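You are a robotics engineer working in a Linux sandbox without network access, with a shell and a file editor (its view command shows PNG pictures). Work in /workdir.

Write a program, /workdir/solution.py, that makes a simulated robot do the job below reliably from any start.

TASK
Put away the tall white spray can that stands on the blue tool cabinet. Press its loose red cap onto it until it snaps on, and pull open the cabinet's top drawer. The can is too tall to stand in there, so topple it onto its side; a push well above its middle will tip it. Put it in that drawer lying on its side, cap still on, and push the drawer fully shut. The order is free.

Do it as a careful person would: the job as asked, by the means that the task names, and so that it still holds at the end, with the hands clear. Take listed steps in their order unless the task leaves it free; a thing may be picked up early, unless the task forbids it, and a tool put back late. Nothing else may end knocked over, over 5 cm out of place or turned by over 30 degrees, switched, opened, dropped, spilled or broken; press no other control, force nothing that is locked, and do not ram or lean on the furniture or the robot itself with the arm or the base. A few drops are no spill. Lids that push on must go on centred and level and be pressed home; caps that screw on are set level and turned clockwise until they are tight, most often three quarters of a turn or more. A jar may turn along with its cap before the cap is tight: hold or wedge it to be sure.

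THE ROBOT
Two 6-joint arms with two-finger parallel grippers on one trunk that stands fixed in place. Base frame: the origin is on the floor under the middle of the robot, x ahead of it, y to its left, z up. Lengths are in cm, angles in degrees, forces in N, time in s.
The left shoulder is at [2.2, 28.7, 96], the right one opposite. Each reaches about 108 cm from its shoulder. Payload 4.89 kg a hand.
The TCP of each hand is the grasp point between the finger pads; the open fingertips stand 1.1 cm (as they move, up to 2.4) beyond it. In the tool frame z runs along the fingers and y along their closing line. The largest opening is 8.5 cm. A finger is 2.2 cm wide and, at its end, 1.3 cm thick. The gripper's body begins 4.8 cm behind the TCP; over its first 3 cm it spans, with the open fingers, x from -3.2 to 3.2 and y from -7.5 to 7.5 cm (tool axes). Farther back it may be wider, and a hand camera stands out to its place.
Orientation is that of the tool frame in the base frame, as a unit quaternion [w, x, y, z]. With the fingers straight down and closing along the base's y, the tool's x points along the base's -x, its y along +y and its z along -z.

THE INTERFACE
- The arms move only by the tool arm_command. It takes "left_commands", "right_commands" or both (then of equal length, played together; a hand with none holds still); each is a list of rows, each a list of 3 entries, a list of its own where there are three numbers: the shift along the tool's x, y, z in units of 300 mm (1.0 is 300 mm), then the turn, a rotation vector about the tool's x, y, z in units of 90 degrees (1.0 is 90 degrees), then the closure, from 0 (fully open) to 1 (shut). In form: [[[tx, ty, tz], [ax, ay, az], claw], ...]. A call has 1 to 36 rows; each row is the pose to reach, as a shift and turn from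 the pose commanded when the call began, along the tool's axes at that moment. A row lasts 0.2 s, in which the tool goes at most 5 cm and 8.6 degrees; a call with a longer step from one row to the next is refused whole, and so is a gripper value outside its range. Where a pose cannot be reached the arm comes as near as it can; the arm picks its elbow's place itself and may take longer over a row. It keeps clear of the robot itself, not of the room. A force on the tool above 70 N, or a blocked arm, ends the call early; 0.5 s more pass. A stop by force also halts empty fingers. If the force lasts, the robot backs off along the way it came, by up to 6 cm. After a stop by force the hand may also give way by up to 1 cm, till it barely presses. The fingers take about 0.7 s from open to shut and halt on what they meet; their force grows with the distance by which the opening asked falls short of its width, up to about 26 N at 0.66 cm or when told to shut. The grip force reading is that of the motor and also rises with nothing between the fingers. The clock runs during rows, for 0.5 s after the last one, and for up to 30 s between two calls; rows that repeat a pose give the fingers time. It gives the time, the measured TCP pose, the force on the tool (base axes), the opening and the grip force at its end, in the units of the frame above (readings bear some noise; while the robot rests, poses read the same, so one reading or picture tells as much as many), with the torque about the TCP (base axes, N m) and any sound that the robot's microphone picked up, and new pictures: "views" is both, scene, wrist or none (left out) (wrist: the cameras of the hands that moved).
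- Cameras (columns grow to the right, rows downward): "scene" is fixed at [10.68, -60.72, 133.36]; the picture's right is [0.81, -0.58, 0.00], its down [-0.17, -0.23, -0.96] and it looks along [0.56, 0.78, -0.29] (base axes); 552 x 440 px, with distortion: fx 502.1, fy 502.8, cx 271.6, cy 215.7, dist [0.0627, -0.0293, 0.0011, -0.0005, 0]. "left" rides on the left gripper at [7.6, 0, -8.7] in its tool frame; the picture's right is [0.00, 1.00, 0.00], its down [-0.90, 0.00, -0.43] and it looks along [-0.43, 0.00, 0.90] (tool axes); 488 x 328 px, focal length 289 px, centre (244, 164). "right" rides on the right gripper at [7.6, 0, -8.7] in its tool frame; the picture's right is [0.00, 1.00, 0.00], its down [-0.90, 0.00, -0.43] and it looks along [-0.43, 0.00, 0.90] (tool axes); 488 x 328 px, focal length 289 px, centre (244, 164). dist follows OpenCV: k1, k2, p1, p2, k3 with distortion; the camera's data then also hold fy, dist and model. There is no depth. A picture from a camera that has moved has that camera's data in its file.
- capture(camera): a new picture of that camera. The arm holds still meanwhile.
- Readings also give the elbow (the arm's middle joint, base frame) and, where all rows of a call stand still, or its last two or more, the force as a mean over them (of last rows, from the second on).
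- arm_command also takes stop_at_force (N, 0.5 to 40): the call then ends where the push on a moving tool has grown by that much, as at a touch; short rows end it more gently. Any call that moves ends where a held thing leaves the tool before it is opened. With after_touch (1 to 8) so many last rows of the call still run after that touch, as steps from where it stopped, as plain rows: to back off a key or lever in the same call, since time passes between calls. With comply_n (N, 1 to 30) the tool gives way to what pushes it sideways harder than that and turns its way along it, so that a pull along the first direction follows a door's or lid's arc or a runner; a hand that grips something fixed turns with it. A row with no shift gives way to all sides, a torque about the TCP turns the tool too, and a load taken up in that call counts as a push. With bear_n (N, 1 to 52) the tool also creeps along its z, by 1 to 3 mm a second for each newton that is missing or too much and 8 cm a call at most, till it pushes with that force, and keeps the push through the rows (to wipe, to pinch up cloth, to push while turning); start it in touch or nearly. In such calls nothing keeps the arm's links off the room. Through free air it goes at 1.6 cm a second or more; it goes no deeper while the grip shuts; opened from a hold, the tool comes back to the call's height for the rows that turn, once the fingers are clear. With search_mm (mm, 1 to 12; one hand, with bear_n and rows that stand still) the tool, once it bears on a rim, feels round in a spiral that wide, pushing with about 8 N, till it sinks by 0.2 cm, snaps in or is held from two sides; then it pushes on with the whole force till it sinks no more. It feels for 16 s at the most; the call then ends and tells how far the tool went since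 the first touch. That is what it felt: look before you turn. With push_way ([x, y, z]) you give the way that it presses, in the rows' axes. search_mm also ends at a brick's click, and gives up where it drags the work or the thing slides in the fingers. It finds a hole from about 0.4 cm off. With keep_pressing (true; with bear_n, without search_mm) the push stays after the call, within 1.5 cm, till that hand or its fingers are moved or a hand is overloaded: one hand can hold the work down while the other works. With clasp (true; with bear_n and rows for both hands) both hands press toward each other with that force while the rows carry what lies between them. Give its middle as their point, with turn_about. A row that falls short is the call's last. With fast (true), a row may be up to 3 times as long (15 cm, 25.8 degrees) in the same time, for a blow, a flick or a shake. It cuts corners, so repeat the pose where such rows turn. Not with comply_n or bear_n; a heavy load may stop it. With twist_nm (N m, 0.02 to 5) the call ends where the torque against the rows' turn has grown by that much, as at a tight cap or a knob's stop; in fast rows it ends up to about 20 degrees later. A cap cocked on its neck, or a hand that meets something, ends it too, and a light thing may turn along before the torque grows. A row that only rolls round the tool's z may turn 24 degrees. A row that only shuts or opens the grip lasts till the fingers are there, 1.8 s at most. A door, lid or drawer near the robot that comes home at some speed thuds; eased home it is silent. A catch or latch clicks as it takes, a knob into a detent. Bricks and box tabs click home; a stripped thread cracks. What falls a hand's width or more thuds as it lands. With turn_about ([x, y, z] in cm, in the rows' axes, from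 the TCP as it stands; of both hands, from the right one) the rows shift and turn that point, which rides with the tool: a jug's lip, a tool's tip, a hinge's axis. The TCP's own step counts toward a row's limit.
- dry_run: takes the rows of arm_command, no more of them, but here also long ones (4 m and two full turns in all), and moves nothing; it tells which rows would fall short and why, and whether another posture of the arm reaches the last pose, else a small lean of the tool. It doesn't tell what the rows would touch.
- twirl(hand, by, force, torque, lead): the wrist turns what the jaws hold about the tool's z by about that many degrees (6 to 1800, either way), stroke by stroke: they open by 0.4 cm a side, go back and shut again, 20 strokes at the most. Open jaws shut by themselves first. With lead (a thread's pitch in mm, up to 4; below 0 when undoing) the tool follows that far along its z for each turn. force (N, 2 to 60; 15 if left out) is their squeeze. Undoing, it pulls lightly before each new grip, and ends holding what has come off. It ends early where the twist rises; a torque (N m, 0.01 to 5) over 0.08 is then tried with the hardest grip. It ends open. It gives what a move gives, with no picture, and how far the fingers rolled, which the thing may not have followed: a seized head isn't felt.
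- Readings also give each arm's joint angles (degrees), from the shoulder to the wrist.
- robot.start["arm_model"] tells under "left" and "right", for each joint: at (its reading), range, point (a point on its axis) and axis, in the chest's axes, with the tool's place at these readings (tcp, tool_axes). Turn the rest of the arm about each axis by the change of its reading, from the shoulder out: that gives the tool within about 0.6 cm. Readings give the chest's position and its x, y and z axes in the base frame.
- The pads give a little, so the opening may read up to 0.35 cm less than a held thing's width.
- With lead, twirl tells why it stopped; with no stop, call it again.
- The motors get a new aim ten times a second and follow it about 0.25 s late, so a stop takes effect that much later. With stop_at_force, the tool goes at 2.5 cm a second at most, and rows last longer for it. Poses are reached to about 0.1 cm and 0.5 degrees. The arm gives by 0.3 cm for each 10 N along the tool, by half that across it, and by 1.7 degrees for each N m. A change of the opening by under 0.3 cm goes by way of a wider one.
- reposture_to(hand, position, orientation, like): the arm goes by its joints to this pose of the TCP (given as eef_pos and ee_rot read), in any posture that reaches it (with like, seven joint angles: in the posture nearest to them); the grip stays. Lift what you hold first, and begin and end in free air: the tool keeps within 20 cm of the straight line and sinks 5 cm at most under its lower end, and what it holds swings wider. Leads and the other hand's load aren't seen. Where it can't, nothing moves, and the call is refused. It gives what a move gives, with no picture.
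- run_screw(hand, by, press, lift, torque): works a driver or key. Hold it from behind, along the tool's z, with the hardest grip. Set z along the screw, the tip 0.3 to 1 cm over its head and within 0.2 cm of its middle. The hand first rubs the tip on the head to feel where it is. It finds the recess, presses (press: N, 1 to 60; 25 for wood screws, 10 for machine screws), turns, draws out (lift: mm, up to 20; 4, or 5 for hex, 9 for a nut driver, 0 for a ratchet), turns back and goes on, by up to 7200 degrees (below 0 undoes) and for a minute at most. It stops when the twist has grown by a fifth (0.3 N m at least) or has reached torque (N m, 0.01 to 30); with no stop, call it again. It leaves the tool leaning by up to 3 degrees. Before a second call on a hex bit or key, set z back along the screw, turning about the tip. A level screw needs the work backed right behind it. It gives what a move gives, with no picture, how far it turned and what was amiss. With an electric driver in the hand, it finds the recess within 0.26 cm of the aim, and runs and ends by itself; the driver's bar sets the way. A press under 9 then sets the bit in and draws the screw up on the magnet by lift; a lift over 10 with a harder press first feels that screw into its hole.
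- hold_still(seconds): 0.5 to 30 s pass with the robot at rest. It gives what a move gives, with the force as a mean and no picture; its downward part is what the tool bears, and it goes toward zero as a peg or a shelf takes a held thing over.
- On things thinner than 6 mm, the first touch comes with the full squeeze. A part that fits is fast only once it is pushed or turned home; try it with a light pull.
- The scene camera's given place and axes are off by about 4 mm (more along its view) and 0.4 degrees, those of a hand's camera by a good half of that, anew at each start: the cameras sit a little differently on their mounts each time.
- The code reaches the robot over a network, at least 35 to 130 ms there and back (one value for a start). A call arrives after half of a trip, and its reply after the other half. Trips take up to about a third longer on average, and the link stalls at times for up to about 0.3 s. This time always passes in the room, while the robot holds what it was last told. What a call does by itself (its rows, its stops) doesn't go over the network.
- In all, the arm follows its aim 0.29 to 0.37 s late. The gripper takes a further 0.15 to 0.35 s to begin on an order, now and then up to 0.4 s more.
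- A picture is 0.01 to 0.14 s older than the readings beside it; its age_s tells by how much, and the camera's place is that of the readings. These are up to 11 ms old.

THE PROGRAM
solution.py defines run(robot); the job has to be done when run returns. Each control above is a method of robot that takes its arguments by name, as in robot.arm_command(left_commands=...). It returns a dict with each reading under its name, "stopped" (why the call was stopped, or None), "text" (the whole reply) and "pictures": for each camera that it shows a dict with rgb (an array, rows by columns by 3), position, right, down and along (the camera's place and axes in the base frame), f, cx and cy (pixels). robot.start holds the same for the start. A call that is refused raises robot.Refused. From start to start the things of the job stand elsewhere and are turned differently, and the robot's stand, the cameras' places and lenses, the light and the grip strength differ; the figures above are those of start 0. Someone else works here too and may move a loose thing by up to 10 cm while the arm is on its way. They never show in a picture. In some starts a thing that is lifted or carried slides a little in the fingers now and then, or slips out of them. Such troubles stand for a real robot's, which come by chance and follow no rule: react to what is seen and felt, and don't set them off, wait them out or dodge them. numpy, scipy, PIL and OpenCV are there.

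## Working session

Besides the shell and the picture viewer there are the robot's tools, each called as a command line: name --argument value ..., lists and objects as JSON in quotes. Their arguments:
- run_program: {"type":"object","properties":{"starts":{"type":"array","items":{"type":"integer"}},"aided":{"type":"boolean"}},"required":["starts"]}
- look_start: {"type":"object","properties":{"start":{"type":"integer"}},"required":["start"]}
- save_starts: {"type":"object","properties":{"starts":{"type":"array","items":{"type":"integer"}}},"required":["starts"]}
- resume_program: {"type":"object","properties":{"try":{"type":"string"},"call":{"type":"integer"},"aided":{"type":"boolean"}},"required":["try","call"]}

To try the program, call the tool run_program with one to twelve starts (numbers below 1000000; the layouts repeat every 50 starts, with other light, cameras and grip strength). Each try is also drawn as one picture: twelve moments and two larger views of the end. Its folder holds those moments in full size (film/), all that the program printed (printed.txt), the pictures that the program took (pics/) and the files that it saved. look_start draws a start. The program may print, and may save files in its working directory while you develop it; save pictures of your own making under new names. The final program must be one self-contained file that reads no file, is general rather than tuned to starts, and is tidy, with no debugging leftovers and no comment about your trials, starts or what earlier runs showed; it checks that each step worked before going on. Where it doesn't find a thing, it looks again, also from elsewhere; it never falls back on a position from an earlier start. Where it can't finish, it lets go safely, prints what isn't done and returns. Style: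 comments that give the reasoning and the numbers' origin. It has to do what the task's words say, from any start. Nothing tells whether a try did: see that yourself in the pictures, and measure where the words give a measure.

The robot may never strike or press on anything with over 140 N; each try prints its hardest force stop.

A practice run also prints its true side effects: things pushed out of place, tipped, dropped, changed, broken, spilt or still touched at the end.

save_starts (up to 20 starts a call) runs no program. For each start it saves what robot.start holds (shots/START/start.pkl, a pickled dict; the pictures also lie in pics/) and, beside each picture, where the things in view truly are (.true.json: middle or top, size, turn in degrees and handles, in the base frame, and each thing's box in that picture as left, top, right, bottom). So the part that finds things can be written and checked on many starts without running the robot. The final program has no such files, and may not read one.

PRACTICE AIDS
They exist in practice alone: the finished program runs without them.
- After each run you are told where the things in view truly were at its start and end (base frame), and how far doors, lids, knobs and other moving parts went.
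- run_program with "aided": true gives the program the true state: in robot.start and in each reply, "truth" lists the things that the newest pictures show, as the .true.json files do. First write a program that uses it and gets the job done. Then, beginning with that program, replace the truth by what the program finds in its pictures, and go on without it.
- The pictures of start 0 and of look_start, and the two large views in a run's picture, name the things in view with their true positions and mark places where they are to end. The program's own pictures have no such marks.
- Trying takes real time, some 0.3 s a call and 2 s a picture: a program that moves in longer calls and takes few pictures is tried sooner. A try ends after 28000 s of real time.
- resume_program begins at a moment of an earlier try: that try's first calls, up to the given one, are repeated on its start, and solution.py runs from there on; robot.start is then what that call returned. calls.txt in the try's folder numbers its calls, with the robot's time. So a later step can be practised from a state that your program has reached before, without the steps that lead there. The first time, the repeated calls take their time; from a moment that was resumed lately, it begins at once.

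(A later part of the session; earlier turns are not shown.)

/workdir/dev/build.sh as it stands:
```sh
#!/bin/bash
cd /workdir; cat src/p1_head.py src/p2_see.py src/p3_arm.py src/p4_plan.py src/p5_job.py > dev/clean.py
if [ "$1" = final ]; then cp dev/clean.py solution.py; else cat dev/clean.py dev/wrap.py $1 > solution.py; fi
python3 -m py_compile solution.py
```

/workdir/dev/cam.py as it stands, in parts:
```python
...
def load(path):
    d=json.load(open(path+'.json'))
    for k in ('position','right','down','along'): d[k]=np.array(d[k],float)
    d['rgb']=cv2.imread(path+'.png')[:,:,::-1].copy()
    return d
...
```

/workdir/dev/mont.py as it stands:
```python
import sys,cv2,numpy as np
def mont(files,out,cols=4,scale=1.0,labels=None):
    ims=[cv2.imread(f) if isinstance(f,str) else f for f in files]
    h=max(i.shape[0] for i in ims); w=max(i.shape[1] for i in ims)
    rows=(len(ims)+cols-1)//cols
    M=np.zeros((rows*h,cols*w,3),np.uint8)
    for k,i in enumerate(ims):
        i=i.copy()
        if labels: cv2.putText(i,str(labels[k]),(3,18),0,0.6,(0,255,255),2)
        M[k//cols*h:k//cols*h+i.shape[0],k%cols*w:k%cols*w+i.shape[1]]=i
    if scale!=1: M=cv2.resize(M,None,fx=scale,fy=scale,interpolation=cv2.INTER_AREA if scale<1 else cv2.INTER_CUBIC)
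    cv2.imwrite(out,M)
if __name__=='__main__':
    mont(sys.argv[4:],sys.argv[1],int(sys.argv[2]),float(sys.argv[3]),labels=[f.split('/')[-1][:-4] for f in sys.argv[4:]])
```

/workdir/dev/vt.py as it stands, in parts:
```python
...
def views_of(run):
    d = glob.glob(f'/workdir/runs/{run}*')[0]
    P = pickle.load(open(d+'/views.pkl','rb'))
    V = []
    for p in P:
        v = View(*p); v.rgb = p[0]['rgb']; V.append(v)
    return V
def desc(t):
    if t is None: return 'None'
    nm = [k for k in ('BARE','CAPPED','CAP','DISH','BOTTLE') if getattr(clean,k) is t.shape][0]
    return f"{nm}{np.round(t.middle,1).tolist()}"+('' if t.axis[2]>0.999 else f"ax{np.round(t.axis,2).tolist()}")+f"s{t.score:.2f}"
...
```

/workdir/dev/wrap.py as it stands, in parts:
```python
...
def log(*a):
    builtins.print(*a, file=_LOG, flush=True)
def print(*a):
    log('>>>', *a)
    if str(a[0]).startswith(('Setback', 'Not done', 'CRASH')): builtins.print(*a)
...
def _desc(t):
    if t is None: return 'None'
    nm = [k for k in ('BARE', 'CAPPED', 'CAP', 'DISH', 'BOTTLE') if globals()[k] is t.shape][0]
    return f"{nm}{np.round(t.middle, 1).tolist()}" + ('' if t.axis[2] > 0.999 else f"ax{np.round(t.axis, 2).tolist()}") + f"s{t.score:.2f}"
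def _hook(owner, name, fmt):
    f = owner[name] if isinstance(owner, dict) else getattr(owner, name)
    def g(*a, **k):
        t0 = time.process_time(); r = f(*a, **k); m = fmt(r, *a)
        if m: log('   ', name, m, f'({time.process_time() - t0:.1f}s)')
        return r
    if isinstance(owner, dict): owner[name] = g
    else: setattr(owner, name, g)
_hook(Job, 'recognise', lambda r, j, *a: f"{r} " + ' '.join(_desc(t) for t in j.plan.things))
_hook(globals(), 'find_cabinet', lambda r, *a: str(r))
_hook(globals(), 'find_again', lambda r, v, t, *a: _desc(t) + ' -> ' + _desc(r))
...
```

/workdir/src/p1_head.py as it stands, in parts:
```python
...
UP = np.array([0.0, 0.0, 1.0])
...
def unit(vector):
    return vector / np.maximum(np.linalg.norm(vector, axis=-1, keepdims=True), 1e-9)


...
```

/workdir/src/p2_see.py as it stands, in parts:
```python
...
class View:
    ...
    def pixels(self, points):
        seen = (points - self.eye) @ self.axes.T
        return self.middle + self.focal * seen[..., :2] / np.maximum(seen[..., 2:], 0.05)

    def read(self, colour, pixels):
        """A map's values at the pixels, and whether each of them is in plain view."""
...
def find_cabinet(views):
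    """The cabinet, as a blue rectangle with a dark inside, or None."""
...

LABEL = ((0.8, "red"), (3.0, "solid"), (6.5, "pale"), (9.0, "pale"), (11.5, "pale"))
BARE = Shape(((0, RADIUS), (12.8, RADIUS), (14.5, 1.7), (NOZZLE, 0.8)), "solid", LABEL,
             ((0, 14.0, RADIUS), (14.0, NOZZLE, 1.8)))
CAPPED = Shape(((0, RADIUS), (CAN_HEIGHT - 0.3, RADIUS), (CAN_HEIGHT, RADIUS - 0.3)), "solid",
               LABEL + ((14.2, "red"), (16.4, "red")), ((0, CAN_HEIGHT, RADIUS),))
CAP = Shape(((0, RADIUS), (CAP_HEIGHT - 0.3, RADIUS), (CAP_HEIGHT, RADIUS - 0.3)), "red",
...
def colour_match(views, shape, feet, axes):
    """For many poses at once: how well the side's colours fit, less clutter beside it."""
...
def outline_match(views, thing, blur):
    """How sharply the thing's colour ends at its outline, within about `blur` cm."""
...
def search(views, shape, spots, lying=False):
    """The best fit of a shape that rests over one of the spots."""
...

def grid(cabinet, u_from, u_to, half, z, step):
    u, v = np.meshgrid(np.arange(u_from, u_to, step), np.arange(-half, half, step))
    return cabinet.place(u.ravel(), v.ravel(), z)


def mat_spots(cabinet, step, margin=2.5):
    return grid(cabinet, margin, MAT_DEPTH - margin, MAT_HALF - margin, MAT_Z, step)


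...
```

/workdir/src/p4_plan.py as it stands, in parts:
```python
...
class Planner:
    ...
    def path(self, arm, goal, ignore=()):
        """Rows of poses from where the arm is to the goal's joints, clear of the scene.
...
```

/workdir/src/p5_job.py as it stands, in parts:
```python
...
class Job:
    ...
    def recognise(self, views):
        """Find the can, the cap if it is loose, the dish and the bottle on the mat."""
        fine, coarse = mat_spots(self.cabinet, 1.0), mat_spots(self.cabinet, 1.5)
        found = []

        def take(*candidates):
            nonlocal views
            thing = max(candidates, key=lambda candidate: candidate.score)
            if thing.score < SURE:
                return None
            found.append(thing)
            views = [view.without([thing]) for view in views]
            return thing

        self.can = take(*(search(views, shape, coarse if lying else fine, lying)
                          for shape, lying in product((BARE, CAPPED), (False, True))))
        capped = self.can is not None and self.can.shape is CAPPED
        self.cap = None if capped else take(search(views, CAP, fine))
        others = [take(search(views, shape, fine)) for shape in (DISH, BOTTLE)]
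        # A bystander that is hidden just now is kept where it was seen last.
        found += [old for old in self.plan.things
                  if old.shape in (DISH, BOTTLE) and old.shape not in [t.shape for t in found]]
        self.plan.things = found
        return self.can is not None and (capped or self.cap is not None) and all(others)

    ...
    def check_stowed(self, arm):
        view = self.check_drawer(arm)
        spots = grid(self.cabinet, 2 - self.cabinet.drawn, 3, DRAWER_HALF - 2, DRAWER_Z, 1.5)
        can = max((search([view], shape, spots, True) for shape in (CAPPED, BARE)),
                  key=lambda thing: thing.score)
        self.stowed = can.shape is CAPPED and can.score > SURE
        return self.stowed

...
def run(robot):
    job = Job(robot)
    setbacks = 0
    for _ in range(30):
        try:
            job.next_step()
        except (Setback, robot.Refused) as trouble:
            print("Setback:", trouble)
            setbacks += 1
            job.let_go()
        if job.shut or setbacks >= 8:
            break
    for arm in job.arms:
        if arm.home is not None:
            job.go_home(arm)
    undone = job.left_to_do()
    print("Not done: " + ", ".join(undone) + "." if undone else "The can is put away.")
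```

View /workdir/dev/m1.png

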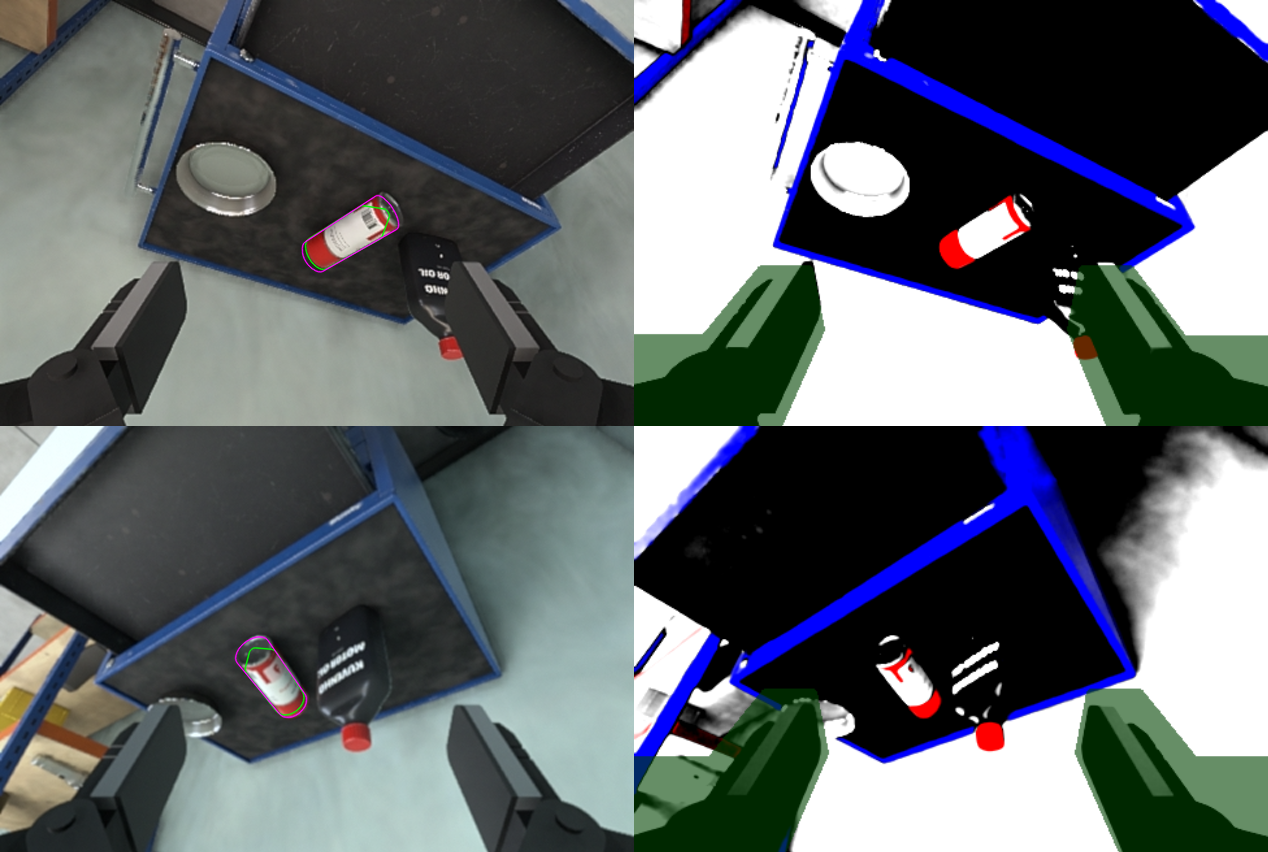

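```bash
cd /workdir && python3 - <<'EOF'
import sys; sys.path.insert(0,'/workdir/dev')
from vt import *
import json,os
V=views_of('011')
def unwrap(v,foot,axis,L=18):
    hs=np.arange(L,-0.5,-0.05); an=np.radians(np.arange(-80,80,1.0))
    side=unit(np.cross(axis,v.eye-foot)); front=np.cross(side,axis)
    P=foot+hs[:,None,None]*axis+3.3*(np.cos(an)[:,None]*front+np.sin(an)[:,None]*side)
    px=v.pixels(P).astype(np.float32)
    im=cv2.remap(np.ascontiguousarray(v.rgb[...,::-1]),px,None,cv2.INTER_LINEAR)
    for h in range(0,L+1): cv2.line(im,(0,int((L-h)/0.05)),(8 if h%5 else 16,int((L-h)/0.05)),(0,255,0),1)
    return im
ims=[]
for i in (0,1,2,3,4): ims.append(unwrap(V[i],np.array([63,-1.9,96.]),UP))
for i in (7,8,9): ims.append(unwrap(V[i],np.array([63,-1.9,96.]),UP))
ax=unit(np.array([78-71.1,-5.7+3.7,0])); ft=np.array([71.1,-3.7,99.3])-8.1*ax
r2=[unwrap(V[i],ft,ax) for i in (10,11,12,13)]
import pickle
class S: pass
for s in (0,5,9,13):
    st=pickle.load(open(f'shots/{s}/start.pkl','rb'))
    best=None
    for cam in ('left','right'):
        f=glob.glob(f'shots/{s}/pics/*{cam}.true.json')
        for t in (json.load(open(f[0])) if f else []):
            pass
r2+= [r2[0]*0]*4
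cv2.imwrite('dev/m1.png',np.vstack([np.hstack(ims),np.hstack(r2)]))
EOF
```

```text
(no output)
```

View /workdir/dev/m1.png

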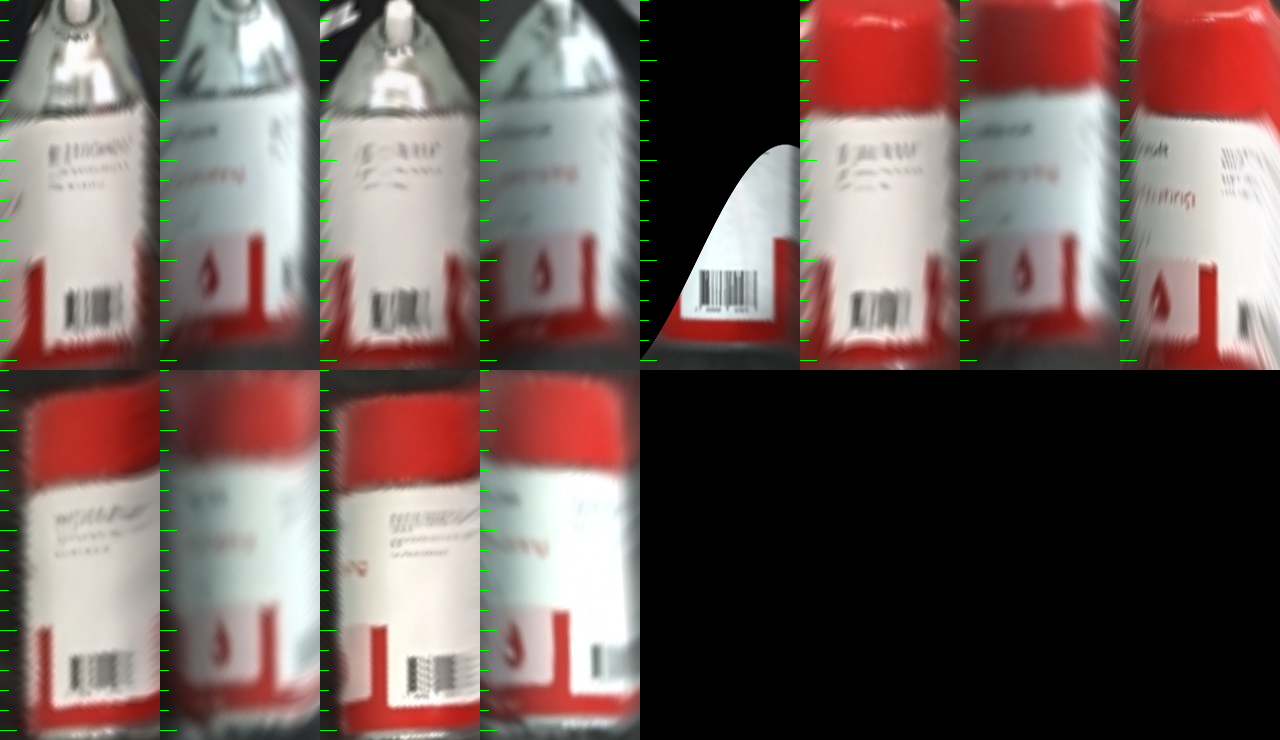

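```bash
cd /workdir && python3 - <<'EOF'
import sys; sys.path.insert(0,'/workdir/dev')
from vt import *
import json,os,pickle
def unwrap(v,foot,axis,L=18):
    hs=np.arange(L,-0.5,-0.1); an=np.radians(np.arange(-80,80,2.0))
    side=unit(np.cross(axis,v.eye-foot)); front=np.cross(side,axis)
    P=foot+hs[:,None,None]*axis+3.3*(np.cos(an)[:,None]*front+np.sin(an)[:,None]*side)
    px=v.pixels(P).astype(np.float32)
    return cv2.remap(np.ascontiguousarray(v.rgb[...,::-1]),px,None,cv2.INTER_LINEAR)
print(open('dev/tv.py').read()[:1500])
print(glob.glob('shots/3/*'),glob.glob('shots/3/pics/*'))
EOF
```

```text
import pickle,glob,sys,time,json
import numpy as np,cv2
exec(open('src/p1_head.py').read()+open('src/p2_see.py').read())
sys.path.insert(0,'dev')
from mont import mont
np.set_printoptions(precision=2,suppress=True)
def views_of(d):
    out=[]
    for h in HANDS:
        if h in d['pictures']:
            w,x,y,z=d[h+'_ee_rot']
            out.append(View(d['pictures'][h],np.array(d[h+'_eef_pos']),Rotation.from_quat([x,y,z,w]).as_matrix(),d[h+'_opening']))
    return out
def draw(v,rgb,things):
    im=rgb[:,:,::-1].copy()
    im[v.clear<0.5]=im[v.clear<0.5]//2+np.array([60,0,60],np.uint8)
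    for t in things:
        cv2.polylines(im,[cv2.convexHull(np.rint(v.pixels(t.hull())).astype(np.int32))],True,(0,255,0),1)
    return im
if __name__=='__main__':
  ims=[]
  for f in sorted(glob.glob('runs/010_*/survey.pkl')):
    n=f.split('/')[1][9:]
    d=pickle.load(open(f,'rb')); V=views_of(d)
    T=[t for c in ('scene','left','right') for t in json.load(open(f'shots/{n}/pics/000_{c}.true.json'))['things']]+d['truth']
    g=lambda key:next((np.array(t['centre']) for t in T if key(t)),np.full(3,np.nan))
    t0=time.time(); cab=find_cabinet(V); t1=time.time()
    dr=[t for t in T if t['name'].startswith('top')][0]
    sp=mat_spots(cab)
    can=search(V,BARE,sp); c2=search(V,CAPPED,sp); t2=time.time(); ly=search(V,CAPPED,mat_spots(cab,1.5),True); t3=time.time()
    V1=[v.without([can]) for v in V]; cap=search(V1,CAP,sp); capl=search(V1,CAP,mat_spots(cab,1.5),True)
    V2=[v.without([cap]
['shots/3/start.pkl', 'shots/3/pics'] ['shots/3/pics/000_scene.png', 'shots/3/pics/000_left.json', 'shots/3/pics/000_left.png', 'shots/3/pics/000_scene.json', 'shots/3/pics/000_scene.true.json', 'shots/3/pics/000_right.true.json', 'shots/3/pics/000_right.png', 'shots/3/pics/000_left.true.json', 'shots/3/pics/000_right.json']
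```

```bash
cd /workdir && python3 - <<'EOF'
import re
p='src/p2_see.py'; s=open(p).read()
s=s.replace('''LABEL = ((0.8, "red"), (3.0, "solid"), (6.5, "pale"), (9.0, "pale"), (11.5, "pale"))''','''LABEL = ((0.9, "red"), (2.7, "pale"), (4.0, "pale"), (6.5, "pale"), (9.0, "pale"), (11.5, "pale"))''')
s=s.replace('''LABEL + ((14.2, "red"), (16.4, "red"))''','''LABEL + ((14.0, "red"), (15.3, "red"), (16.6, "red"))''')
open(p,'w').write(s)
EOF
dev/build.sh; python3 - <<'EOF'
import sys; sys.path.insert(0,'/workdir/dev')
from vt import *
V=views_of('011')
cab=find_cabinet(V[:2])
for vs in (V[0:2],V[2:4],V[7:9],V[10:12],V[10:14]):
  for s,l in product((BARE,CAPPED),(0,1)):
    t=search(vs,s,mat_spots(cab,1.5),l)
    print(desc(t), outline_match(vs,t,0.4), colour_match(vs,t.shape,t.foot[None],t.axis[None]))
  print()
EOF
```

```text
BARE[62.9, -1.8, 104.1]s0.72 0.60605943 [0.8278806]
BARE[65.5, -3.8, 99.3]ax[0.76, -0.65, 0.0]s0.40 0.17870697 [0.62521595]
CAPPED[63.0, -1.7, 104.8]s0.47 0.40385452 [0.5452145]
CAPPED[63.9, -19.9, 99.3]ax[-0.66, 0.75, 0.0]s0.39 0.2492349 [0.5246795]

BARE[63.0, -1.7, 104.1]s0.70 0.6107724 [0.78686285]
BARE[71.6, -24.8, 99.3]ax[0.86, -0.52, 0.0]s0.34 0.1563249 [0.5258444]
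CAPPED[63.0, -1.8, 104.8]s0.46 0.4043343 [0.5145302]
CAPPED[64.0, -19.7, 99.3]ax[-0.67, 0.75, 0.0]s0.34 0.24678712 [0.43803528]

BARE[63.0, -1.8, 104.1]s0.66 0.51573944 [0.813756]
BARE[74.0, -27.6, 99.3]ax[0.52, 0.85, 0.0]s0.36 0.2206112 [0.49600384]
CAPPED[63.0, -1.9, 104.8]s0.76 0.640445 [0.8708131]
CAPPED[66.8, -6.7, 99.3]ax[0.61, -0.79, 0.0]s0.36 0.29620954 [0.41993135]

BARE[67.0, -32.0, 104.1]s0.26 0.095771566 [0.42353562]
BARE[71.7, -4.4, 99.3]ax[-0.96, 0.28, 0.0]s0.69 0.59660524 [0.7892042]
CAPPED[73.7, -25.1, 104.8]s0.16 0.049544066 [0.2792706]
CAPPED[72.3, -4.6, 99.3]ax[0.97, -0.26, 0.0]s0.69 0.58432317 [0.78681886]

BARE[70.0, -3.1, 104.1]s0.32 0.14729264 [0.48825562]
BARE[69.7, -3.6, 99.3]ax[-0.96, 0.28, 0.0]s0.67 0.45050344 [0.8958202]
CAPPED[69.9, -3.0, 104.8]s0.22 0.09465104 [0.35349816]
CAPPED[72.2, -4.3, 99.3]ax[0.96, -0.27, 0.0]s0.72 0.5509327 [0.88185275]
```

```bash
cd /workdir && python3 - <<'EOF'
p='src/p2_see.py'; s=open(p).read()
s=s.replace('''def grid(cabinet,''','''def find_can(views, spots, postures=(False, True)):
    """The can, capped or bare, standing or lying.

    The bare shape also fits the lower part of a capped can fairly well, whereas the capped
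    shape trails by 0.25 on a bare can. Half of that is given to the capped one.
    """
    fits = [search(views, shape, spots, lying) for shape, lying in product((BARE, CAPPED), postures)]
    return max(fits, key=lambda can: can.score + 0.12 * (can.shape is CAPPED))


def grid(cabinet,''')
open(p,'w').write(s)
p='src/p5_job.py'; s=open(p).read()
s=s.replace('''        fine, coarse = mat_spots(self.cabinet, 1.0), mat_spots(self.cabinet, 1.5)
''','''        fine = mat_spots(self.cabinet, 1.0)
''')
s=s.replace('''take(*(search(views, shape, coarse if lying else fine, lying)
                          for shape, lying in product((BARE, CAPPED), (False, True))))''','''take(find_can(views, mat_spots(self.cabinet, 1.3)))''')
s=s.replace('''        can = max((search([view], shape, spots, True) for shape in (CAPPED, BARE)),
                  key=lambda thing: thing.score)
''','''        can = find_can([view], spots, [True])
''')
s=s.replace("setbacks >= 8","setbacks >= 5")
open(p,'w').write(s)
p='dev/wrap.py'; s=open(p).read()
s=s.replace("_hook(globals(), 'find_cabinet'","_hook(globals(), 'find_can', lambda r, v, sp, *a: a and _desc(r))\n_hook(globals(), 'find_cabinet'")
open(p,'w').write(s)
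EOF
dev/build.sh
```

```text
(no output)
```

run_program --starts '[2,0,12,21,26,35]' --aided true

```text
start 2: the program ran to its end; ended at 172 s after 65 calls; force stops 0; side effects: none; picture: runs/012_start2/film.png
truly, at the start (base frame, cm): penetrating oil can middle [63.0, -1.9, 104.1], turned -166.0 degrees; top tool cabinet drawer middle [66.5, -3.0, 87.2], slid to 0.0 (shut 0.0, open 37.5); lid middle [70.4, 13.2, 117.5], turned -78.0 degrees; lid middle [60.0, -15.8, 98.3], turned 90.0 degrees; motor oil bottle middle [70.4, 13.2, 107.1], turned -78.0 degrees
truly, at the end (base frame, cm): penetrating oil can middle [66.6, -4.7, 88.5], turned -96.0 degrees; top tool cabinet drawer middle [66.5, -3.0, 87.2], slid to -0.0 (shut 0.0, open 37.5); lid middle [70.4, 13.2, 117.5], turned -78.0 degrees
truly, parts that move: top tool cabinet drawer slides from 0 (shut) to 375 (open) mm: 0 at the start, 0 to 258.5 on the way, -0 at the end; second tool cabinet drawer slides from 0 (shut) to 375 (open) mm: 0 at the start, 0 to 0 on the way, 0 at the end; third tool cabinet drawer slides from 0 (shut) to 375 (open) mm: 0 at the start, 0 to 0 on the way, 0 at the end; fourth tool cabinet drawer slides from 0 (shut) to 375 (open) mm: 0 at the start, 0 to 0 on the way, 0 at the end

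start 0: the program ran to its end; ended at 205 s after 79 calls; force stops 0; side effects: none; picture: runs/012_start0/film.png
truly, at the start (base frame, cm): penetrating oil can middle [83.2, 3.4, 104.1], turned 61.0 degrees; top tool cabinet drawer middle [71.5, -3.0, 87.2], slid to 0.0 (shut 0.0, open 37.5); lid middle [75.4, 22.5, 117.5], turned -78.0 degrees; motor oil bottle middle [75.4, 22.5, 107.1], turned -78.0 degrees; lid middle [65.0, -6.5, 98.3], turned 90.0 degrees
truly, at the end (base frame, cm): penetrating oil can middle [71.6, -3.1, 88.5], turned 123.0 degrees; top tool cabinet drawer middle [71.5, -3.0, 87.2], slid to -0.0 (shut 0.0, open 37.5); lid middle [75.4, 22.5, 117.5], turned -78.0 degrees
truly, parts that move: top tool cabinet drawer slides from 0 (shut) to 375 (open) mm: 0 at the start, 0 to 258.4 on the way, -0 at the end; second tool cabinet drawer slides from 0 (shut) to 375 (open) mm: 0 at the start, 0 to 0 on the way, 0 at the end; third tool cabinet drawer slides from 0 (shut) to 375 (open) mm: 0 at the start, 0 to 0 on the way, 0 at the end; fourth tool cabinet drawer slides from 0 (shut) to 375 (open) mm: 0 at the start, 0 to 0 on the way, 0 at the end

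start 12: the program ran to its end; ended at 215 s after 82 calls; force stops 0; side effects: none; picture: runs/012_start12/film.png
truly, at the start (base frame, cm): penetrating oil can middle [78.3, -21.6, 104.1], turned -143.0 degrees; top tool cabinet drawer middle [83.8, -10.3, 87.2], slid to 0.0 (shut 0.0, open 37.5); lid middle [68.3, -16.6, 98.3], turned 45.0 degrees; steel parts dish middle [67.2, -32.4, 98.1], turned -135.0 degrees
truly, at the end (base frame, cm): penetrating oil can middle [83.5, -11.0, 88.5], turned -113.0 degrees; top tool cabinet drawer middle [83.8, -10.3, 87.2], slid to -0.0 (shut 0.0, open 37.5)
truly, parts that move: top tool cabinet drawer slides from 0 (shut) to 375 (open) mm: 0 at the start, 0 to 257.7 on the way, -0 at the end; second tool cabinet drawer slides from 0 (shut) to 375 (open) mm: 0 at the start, 0 to 0 on the way, 0 at the end; third tool cabinet drawer slides from 0 (shut) to 375 (open) mm: 0 at the start, 0 to 0 on the way, 0 at the end; fourth tool cabinet drawer slides from 0 (shut) to 375 (open) mm: 0 at the start, 0 to 0 on the way, 0 at the end
Setback: there is no place from which to look into the drawer
Setback: there is no place from which to look into the drawer
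Setback: there is no place from which to look into the drawer
Setback: there is no place from which to look into the drawer
Setback: there is no place from which to look into the drawer
Not done: shutting the drawer.

start 21: the program ran to its end; ended at 270 s after 101 calls; force stops 0; side effects: none; picture: runs/012_start21/film.png
truly, at the start (base frame, cm): penetrating oil can middle [90.1, 3.1, 104.1], turned -83.0 degrees; top tool cabinet drawer middle [86.5, 2.0, 87.2], slid to 0.0 (shut 0.0, open 37.5)
truly, at the end (base frame, cm): penetrating oil can middle [87.5, 3.0, 88.5], turned -144.0 degrees; top tool cabinet drawer middle [86.5, 2.0, 87.2], slid to -0.0 (shut 0.0, open 37.5)
truly, parts that move: top tool cabinet drawer slides from 0 (shut) to 375 (open) mm: 0 at the start, 0 to 258.1 on the way, -0 at the end; second tool cabinet drawer slides from 0 (shut) to 375 (open) mm: 0 at the start, 0 to 0 on the way, 0 at the end; third tool cabinet drawer slides from 0 (shut) to 375 (open) mm: 0 at the start, 0 to 0 on the way, 0 at the end; fourth tool cabinet drawer slides from 0 (shut) to 375 (open) mm: 0 at the start, 0 to 0 on the way, 0 at the end
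Setback: there is no place from which to look into the drawer
Setback: the thing is no longer in the fingers
Setback: there is no place from which to look into the drawer
Setback: there is no place from which to look into the drawer
Setback: there is no place from which to look into the drawer
Not done: shutting the drawer.

start 26: the program ran to its end; ended at 81 s after 35 calls; force stops 0; side effects: none; picture: runs/012_start26/film.png
truly, at the start (base frame, cm): penetrating oil can middle [60.3, 10.6, 104.1], turned 162.0 degrees; top tool cabinet drawer middle [66.5, 2.0, 87.2], slid to 0.0 (shut 0.0, open 37.5); lid middle [70.4, 16.1, 117.5], turned -78.0 degrees; motor oil bottle middle [70.4, 16.1, 107.1], turned -78.0 degrees; lid middle [60.0, -12.9, 98.3], turned 90.0 degrees
truly, at the end (base frame, cm): penetrating oil can middle [60.2, 10.4, 104.1], turned 162.0 degrees; top tool cabinet drawer middle [40.9, 2.0, 87.2], slid to 25.62 (shut 0.0, open 37.5); lid middle [60.2, 10.4, 111.3], turned 90.0 degrees; lid middle [70.4, 16.1, 117.5], turned -78.0 degrees
truly, parts that move: top tool cabinet drawer slides from 0 (shut) to 375 (open) mm: 0 at the start, 0 to 256.2 on the way, 256.2 at the end; second tool cabinet drawer slides from 0 (shut) to 375 (open) mm: 0 at the start, 0 to 0 on the way, 0 at the end; third tool cabinet drawer slides from 0 (shut) to 375 (open) mm: 0 at the start, 0 to 0 on the way, 0 at the end; fourth tool cabinet drawer slides from 0 (shut) to 375 (open) mm: 0 at the start, 0 to 0 on the way, 0 at the end
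Setback: the right arm fell short of its pose
Setback: the right arm fell short of its pose
Setback: the right arm fell short of its pose
Setback: the right arm fell short of its pose
Setback: the right arm fell short of its pose
CRASH Traceback (most recent call last):
  File "solution.py", line 1423, in run
    try: _run(_Rec(robot))
         ~~~~^^^^^^^^^^^^^
  File "solution.py", line 1361, in run
    job.go_home(arm)
    ~~~~~~~~~~~^^^^^
  File "solution.py", line 939, in go_home
    self.flip_wrist(arm, arm.home)
    ~~~~~~~~~~~~~~~^^^^^^^^^^^^^^^
  File "solution.py", line 964, in flip_wrist
    arm.move(self.plan.path(arm, level))
    ~~~~~~~~^^^^^^^^^^^^^^^^^^^^^^^^^^^^
  File "solution.py", line 606, in move
    if self.send(rows[first:first + 36], touch):
       ~~~~~~~~~^^^^^^^^^^^^^^^^^^^^^^^^^^^^^^^
  File "solution.py", line 629, in send
    raise Setback(f"the {self.hand} arm fell short of its pose")
<run_path>.Setback: the right arm fell short of its pose

start 35: the program ran to its end; ended at 242 s after 97 calls; force stops 0; side effects: none; picture: runs/012_start35/film.png
truly, at the start (base frame, cm): penetrating oil can middle [64.5, 20.3, 104.1], turned -132.0 degrees; top tool cabinet drawer middle [71.5, 7.0, 87.2], slid to 0.0 (shut 0.0, open 37.5); lid middle [65.0, -7.8, 98.3], turned 90.0 degrees; lid middle [75.4, 21.2, 117.5], turned -78.0 degrees
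truly, at the end (base frame, cm): top tool cabinet drawer middle [71.5, 7.0, 87.2], slid to -0.0 (shut 0.0, open 37.5); lid middle [75.4, 21.2, 117.5], turned -78.0 degrees
truly, parts that move: top tool cabinet drawer slides from 0 (shut) to 375 (open) mm: 0 at the start, 0 to 257.9 on the way, -0 at the end; second tool cabinet drawer slides from 0 (shut) to 375 (open) mm: 0 at the start, 0 to 0 on the way, 0 at the end; third tool cabinet drawer slides from 0 (shut) to 375 (open) mm: 0 at the start, 0 to 0 on the way, 0 at the end; fourth tool cabinet drawer slides from 0 (shut) to 375 (open) mm: 0 at the start, 0 to 0 on the way, 0 at the end
Setback: no clear path for the left arm
Setback: the right arm fell short of its pose
```

```bash
cd /workdir; cat > dev/lg.sh <<'EOF'
#!/bin/bash
# lg.sh run_glob [from] [to]
f=$(ls -d /workdir/runs/$1)/log.txt; sed -e 's/  */ /g' -e 's/, /,/g' $f | sed -n "${2:-1},${3:-\$}p" | cut -c1-${W:-170}
EOF
chmod +x dev/lg.sh; dev/lg.sh 012_start2 55; echo; dev/lg.sh 012_start26 20 50;  grep -n ">>>" runs/012_start{0,12,21,35}/log.txt
```

```text
>>> The can is pushed over.
42 arm r 11 t 111.3 [38.08,-29.99,137.05] F [0.9,0.9,0.3] w 8.45 can[71.4,-1.8,99.3]t90 dr25.85
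43 capture right can[71.4,-1.8,99.3]t90 dr25.85
44 capture left can[71.4,-1.8,99.3]t90 dr25.85
 recognise True CAPPED[71.6,-2.4,99.3]ax[0.99,-0.11,0.0]s0.66 DISH[69.7,-28.1,98.1]s0.74 BOTTLE[70.8,13.1,107.3]s0.71 (3.7s)
 carry 1.6 right pick [70.6 -2.3 99. ] z[ 0. 0. -1.] place [40.1 -2.6 88.2] z[ 0. 0. -1.] (0.2s)
45 arm r 13 t 119.2 [70.69,-2.25,108.18] F [-0.4,-0.2,-0.2] w 8.45 can[71.4,-1.8,99.3]t90 dr25.85 lid[78.6,-2.5,99.3]t90
46 capture right can[71.4,-1.8,99.3]t90 dr25.85 lid[78.6,-2.5,99.3]t90
 find_again CAPPED[71.6,-2.4,99.3]ax[0.99,-0.11,0.0]s0.66 -> CAPPED[71.7,-1.9,99.3]ax[1.0,-0.1,0.0]s0.93 (0.1s)
47 arm r 1 t 121.1 [70.83,-1.86,108.06] F [-0.3,0.2,-0.3] w 8.45 can[71.4,-1.8,99.3]t90 dr25.85 lid[78.6,-2.5,99.3]t90
48 arm r 9 t 125.4 [70.84,-1.86,99.01] F [-0.3,0.1,-0.9] w 8.45 6 can[71.4,-1.8,99.3]t90 dr25.85 lid[78.6,-2.5,99.3]t90
49 arm r 1 t 127.5 [70.84,-1.85,99.04] F [-0.1,-0.3,0.4] w 6.56 can[71.4,-1.9,99.3]t90 dr25.85 lid[78.6,-2.6,99.3]t90
50 arm r 2 t 128.6 [70.82,-1.83,101.5] F [0.2,-0.6,-3.4] w 6.56 can[71.4,-1.9,101.7]t90 dr25.85 lid[78.6,-2.6,101.7]t90
51 arm r 16 t 132.7 [40.24,-2.44,90.69] F [1.1,0.0,-2.7] w 6.56 can[40.8,-2.5,90.9]t90 dr25.85 lid[48.0,-3.2,91.0]t90
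52 arm r 12 t 135.1 [40.26,-2.42,88.24] F [0.0,-0.6,-2.7] w 6.56 TOUCH 4 can[40.9,-2.5,88.5]t90 dr25.85 lid[48.0,-3.2,88.5]t90
53 arm r 1 t 136.4 [40.26,-2.42,88.25] F [-0.2,0.3,0.6] w 8.53 can[40.8,-3.5,88.5]t90 dr25.85 lid[47.9,-4.2,88.5]t90
54 arm r 4 t 137.9 [40.08,-2.58,97.19] F [0.4,-0.5,-0.2] w 8.53 can[40.6,-4.8,88.5]t90 dr25.85 lid[47.8,-5.5,88.5]t90
55 arm r 9 t 140.6 [43.01,-2.85,131.98] F [0.0,-0.8,-0.2] w 8.53 can[40.6,-4.8,88.5]t90 dr25.85 lid[47.8,-5.5,88.5]t90
56 capture right can[40.6,-4.8,88.5]t90 dr25.85 lid[47.8,-5.5,88.5]t90
 measure_drawer 25.900000000000023 vs 25.83 (0.0s)
 find_can CAPPED[40.8,-5.0,88.5]ax[0.99,-0.1,0.0]s0.93 (0.8s)
>>> The can lies in the drawer with its cap on.
57 arm r 8 t 144.1 [37.96,-29.96,136.81] F [0.1,-0.5,0.4] w 8.53 can[40.6,-4.8,88.5]t90 dr25.85
58 arm r 11 t 147.3 [19.42,-14.53,101.45] F [0.4,0.3,-0.8] w 0.0 can[40.6,-4.8,88.5]t90 dr25.85 lid[47.8,-5.5,88.5]t90
59 arm r 8 t 151.2 [19.21,-14.55,93.53] F [-0.1,0.8,-0.5] w 0.0 6 can[40.6,-4.8,88.5]t90 dr25.85 lid[47.8,-5.5,88.5]t90
60 arm r 31 t 164.0 [48.5,-14.79,93.57] F [-1.4,-0.4,-0.7] w 0.0 TOUCH 12 ['heard: click'] can[66.6,-4.7,88.5]t90 lid[73.8,-5.5,88.5]t90
61 arm r 2 t 165.1 [44.54,-14.86,93.43] F [-0.5,0.5,0.4] w 0.0 can[66.6,-4.7,88.5]t90 lid[73.8,-5.5,88.5]t90
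62 arm r 2 t 166.2 [44.45,-14.72,101.43] F [0.3,-0.3,-0.5] w 0.0 can[66.6,-4.7,88.5]t90 lid[73.8,-5.5,88.5]t90
63 arm r 8 t 168.7 [55.71,-2.92,125.99] F [0.3,-0.4,-0.1] w 8.53 can[66.6,-4.7,88.5]t90 lid[73.8,-5.5,88.5]t90
64 capture right can[66.6,-4.7,88.5]t90 lid[73.8,-5.5,88.5]t90
 measure_drawer 0.10000000000000142 vs 0.00 (0.0s)
>>> The drawer is shut.
65 arm r 10 t 171.8 [37.73,-30.1,136.88] F [0.5,-0.4,0.1] w 8.53 can[66.6,-4.7,88.5]t90
>>> The can is put away.

15 arm r 17 t 33.9 [60.4,10.49,116.82] F [0.3,0.1,-0.3] w 6.61 can[60.3,10.6,104.1]t0 lid[60.8,10.5,116.1]t0
16 capture right can[60.3,10.6,104.1]t0 lid[60.8,10.5,116.1]t0
 fit_held CAP[60.4,10.5,116.2]s0.00 -> CAP[60.6,10.5,115.9]s0.80 (0.1s)
 find_again BARE[60.4,10.7,104.1]s0.79 -> BARE[60.1,10.4,104.1]s0.81 (0.0s)
17 arm r 1 t 35.1 [59.76,10.24,116.4] F [-0.3,-0.7,-0.6] w 6.61 can[60.3,10.6,104.1]t0 lid[60.2,10.2,115.7]t0
18 arm r 20 t 40.0 [59.81,10.45,111.96] F [1.4,0.7,0.5] w 6.61 TOUCH 22 ['heard: snap'] can[60.2,10.5,104.1]t0 lid[60.2,10.4,111.3]t0
19 arm r 1 t 41.4 [59.79,10.34,111.95] F [1.3,-0.5,-0.6] w 8.55 can[60.2,10.4,104.1]t0 lid[60.2,10.4,111.3]t0
20 arm r 4 t 42.9 [57.52,10.57,120.72] F [-0.8,0.3,0.5] w 8.55 can[60.2,10.4,104.1]t0 lid[60.2,10.4,111.3]t0
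>>> The cap is snapped on.
21 arm r 12 t 46.3 [38.22,-29.72,137.17] F [-0.4,0.8,-0.3] w 8.55 can[60.2,10.4,104.1]t0 lid[60.2,10.4,111.3]t0
22 rep r 0 t 51.0 [38.01,-8.02,121.97] F [0.2,-0.6,0.2] w 8.55 can[60.2,10.4,104.1]t0 lid[60.2,10.4,111.3]t0
23 arm r 9 t 53.7 [45.25,2.08,91.72] F [0.2,-0.3,-0.5] w 5.51 can[60.2,10.4,104.1]t0 lid[60.2,10.4,111.3]t0
24 arm r 1 t 54.6 [44.73,1.94,91.61] F [0.0,-0.2,-0.6] w 5.51 can[60.2,10.4,104.1]t0 lid[60.2,10.4,111.3]t0
25 arm r 6 t 57.4 [49.52,1.7,91.5] F [-0.6,0.0,-0.4] w 5.51 8 can[60.2,10.4,104.1]t0 lid[60.2,10.4,111.3]t0
26 arm r 1 t 59.0 [49.5,1.68,91.62] F [-0.5,0.8,3.7] w 2.35 can[60.2,10.4,104.1]t0 dr0.02 lid[60.2,10.4,111.3]t0
27 arm r 26 t 70.1 [23.76,1.67,91.61] F [3.8,4.2,0.4] w 2.35 30 can[60.2,10.4,104.1]t0 dr25.61 lid[60.2,10.4,111.3]t0
28 arm r 1 t 72.3 [23.75,1.67,91.62] F [-0.4,0.4,0.5] w 5.55 can[60.2,10.4,104.1]t0 dr25.62 lid[60.2,10.4,111.3]t0
29 arm r 2 t 73.5 [19.59,1.54,91.46] F [-0.3,0.1,-0.2] w 5.55 can[60.2,10.4,104.1]t0 dr25.62 lid[60.2,10.4,111.3]t0
30 arm r 10 t 74.7 [19.64,1.75,93.3] F [0.3,0.5,-0.3] w 5.55 can[60.2,10.4,104.1]t0 dr25.62 lid[60.2,10.4,111.3]t0
>>> Setback: the right arm fell short of its pose
31 arm r 10 t 75.9 [19.64,1.75,93.31] F [1.3,0.1,0.5] w 5.55 can[60.2,10.4,104.1]t0 dr25.62 lid[60.2,10.4,111.3]t0
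>>> Setback: the right arm fell short of its pose
32 arm r 10 t 77.2 [19.64,1.75,93.31] F [-0.7,-0.4,0.5] w 5.55 can[60.2,10.4,104.1]t0 dr25.62 lid[60.2,10.4,111.3]t0
>>> Setback: the right arm fell short of its pose
33 arm r 10 t 78.3 [19.64,1.75,93.31] F [-0.5,0.7,-0.3] w 5.55 can[60.2,10.4,104.1]t0 dr25.62 lid[60.2,10.4,111.3]t0
>>> Setback: the right arm fell short of its pose
34 arm r 10 t 79.6 [19.64,1.75,93.31] F [-0.1,0.1,-0.5] w 5.55 can[60.2,10.4,104.1]t0 dr25.62 lid[60.2,10.4,111.3]t0
>>> Setback: the right arm fell short of its pose
35 arm r 10 t 80.8 [19.64,1.75,93.31] F [0.4,-0.7,0.5] w 5.55 can[60.2,10.4,104.1]t0 dr25.62 lid[60.2,10.4,111.3]t0
>>> CRASH Traceback (most recent call last):
 File "solution.py",line 1423,in run
runs/012_start0/log.txt:28:>>> The cap is snapped on.
runs/012_start0/log.txt:42:>>> The drawer is open by 26 cm.
runs/012_start0/log.txt:60:>>> The can is moved to a place with more room.
runs/012_start0/log.txt:73:>>> The can is pushed over.
runs/012_start0/log.txt:95:>>> The can lies in the drawer with its cap on.
runs/012_start0/log.txt:105:>>> The drawer is shut.
runs/012_start0/log.txt:107:>>> The can is put away.
runs/012_start12/log.txt:28:>>> The cap is snapped on.
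runs/012_start12/log.txt:39:>>> Setback: there is no place from which to look into the drawer
runs/012_start12/log.txt:51:>>> The can is pushed over.
runs/012_start12/log.txt:72:>>> The can lies in the drawer with its cap on.
runs/012_start12/log.txt:79:>>> Setback: there is no place from which to look into the drawer
runs/012_start12/log.txt:87:>>> Setback: there is no place from which to look into the drawer
runs/012_start12/log.txt:95:>>> Setback: there is no place from which to look into the drawer
runs/012_start12/log.txt:103:>>> Setback: there is no place from which to look into the drawer
runs/012_start12/log.txt:106:>>> Not done: shutting the drawer.
runs/012_start21/log.txt:32:>>> The cap is snapped on.
runs/012_start21/log.txt:43:>>> Setback: there is no place from which to look into the drawer
runs/012_start21/log.txt:57:>>> Setback: the thing is no longer in the fingers
runs/012_start21/log.txt:75:>>> The can is moved to a place with more room.
runs/012_start21/log.txt:88:>>> The can is pushed over.
runs/012_start21/log.txt:109:>>> The can lies in the drawer with its cap on.
runs/012_start21/log.txt:116:>>> Setback: there is no place from which to look into the drawer
runs/012_start21/log.txt:124:>>> Setback: there is no place from which to look into the drawer
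runs/012_start21/log.txt:132:>>> Setback: there is no place from which to look into the drawer
runs/012_start21/log.txt:135:>>> Not done: shutting the drawer.
runs/012_start35/log.txt:25:>>> Setback: no clear path for the left arm
runs/012_start35/log.txt:54:>>> The cap is snapped on.
runs/012_start35/log.txt:64:>>> Setback: the right arm fell short of its pose
runs/012_start35/log.txt:83:>>> The can is moved to a place with more room.
runs/012_start35/log.txt:96:>>> The can is pushed over.
runs/012_start35/log.txt:118:>>> The can lies in the drawer with its cap on.
runs/012_start35/log.txt:129:>>> The drawer is shut.
runs/012_start35/log.txt:131:>>> The can is put away.
```

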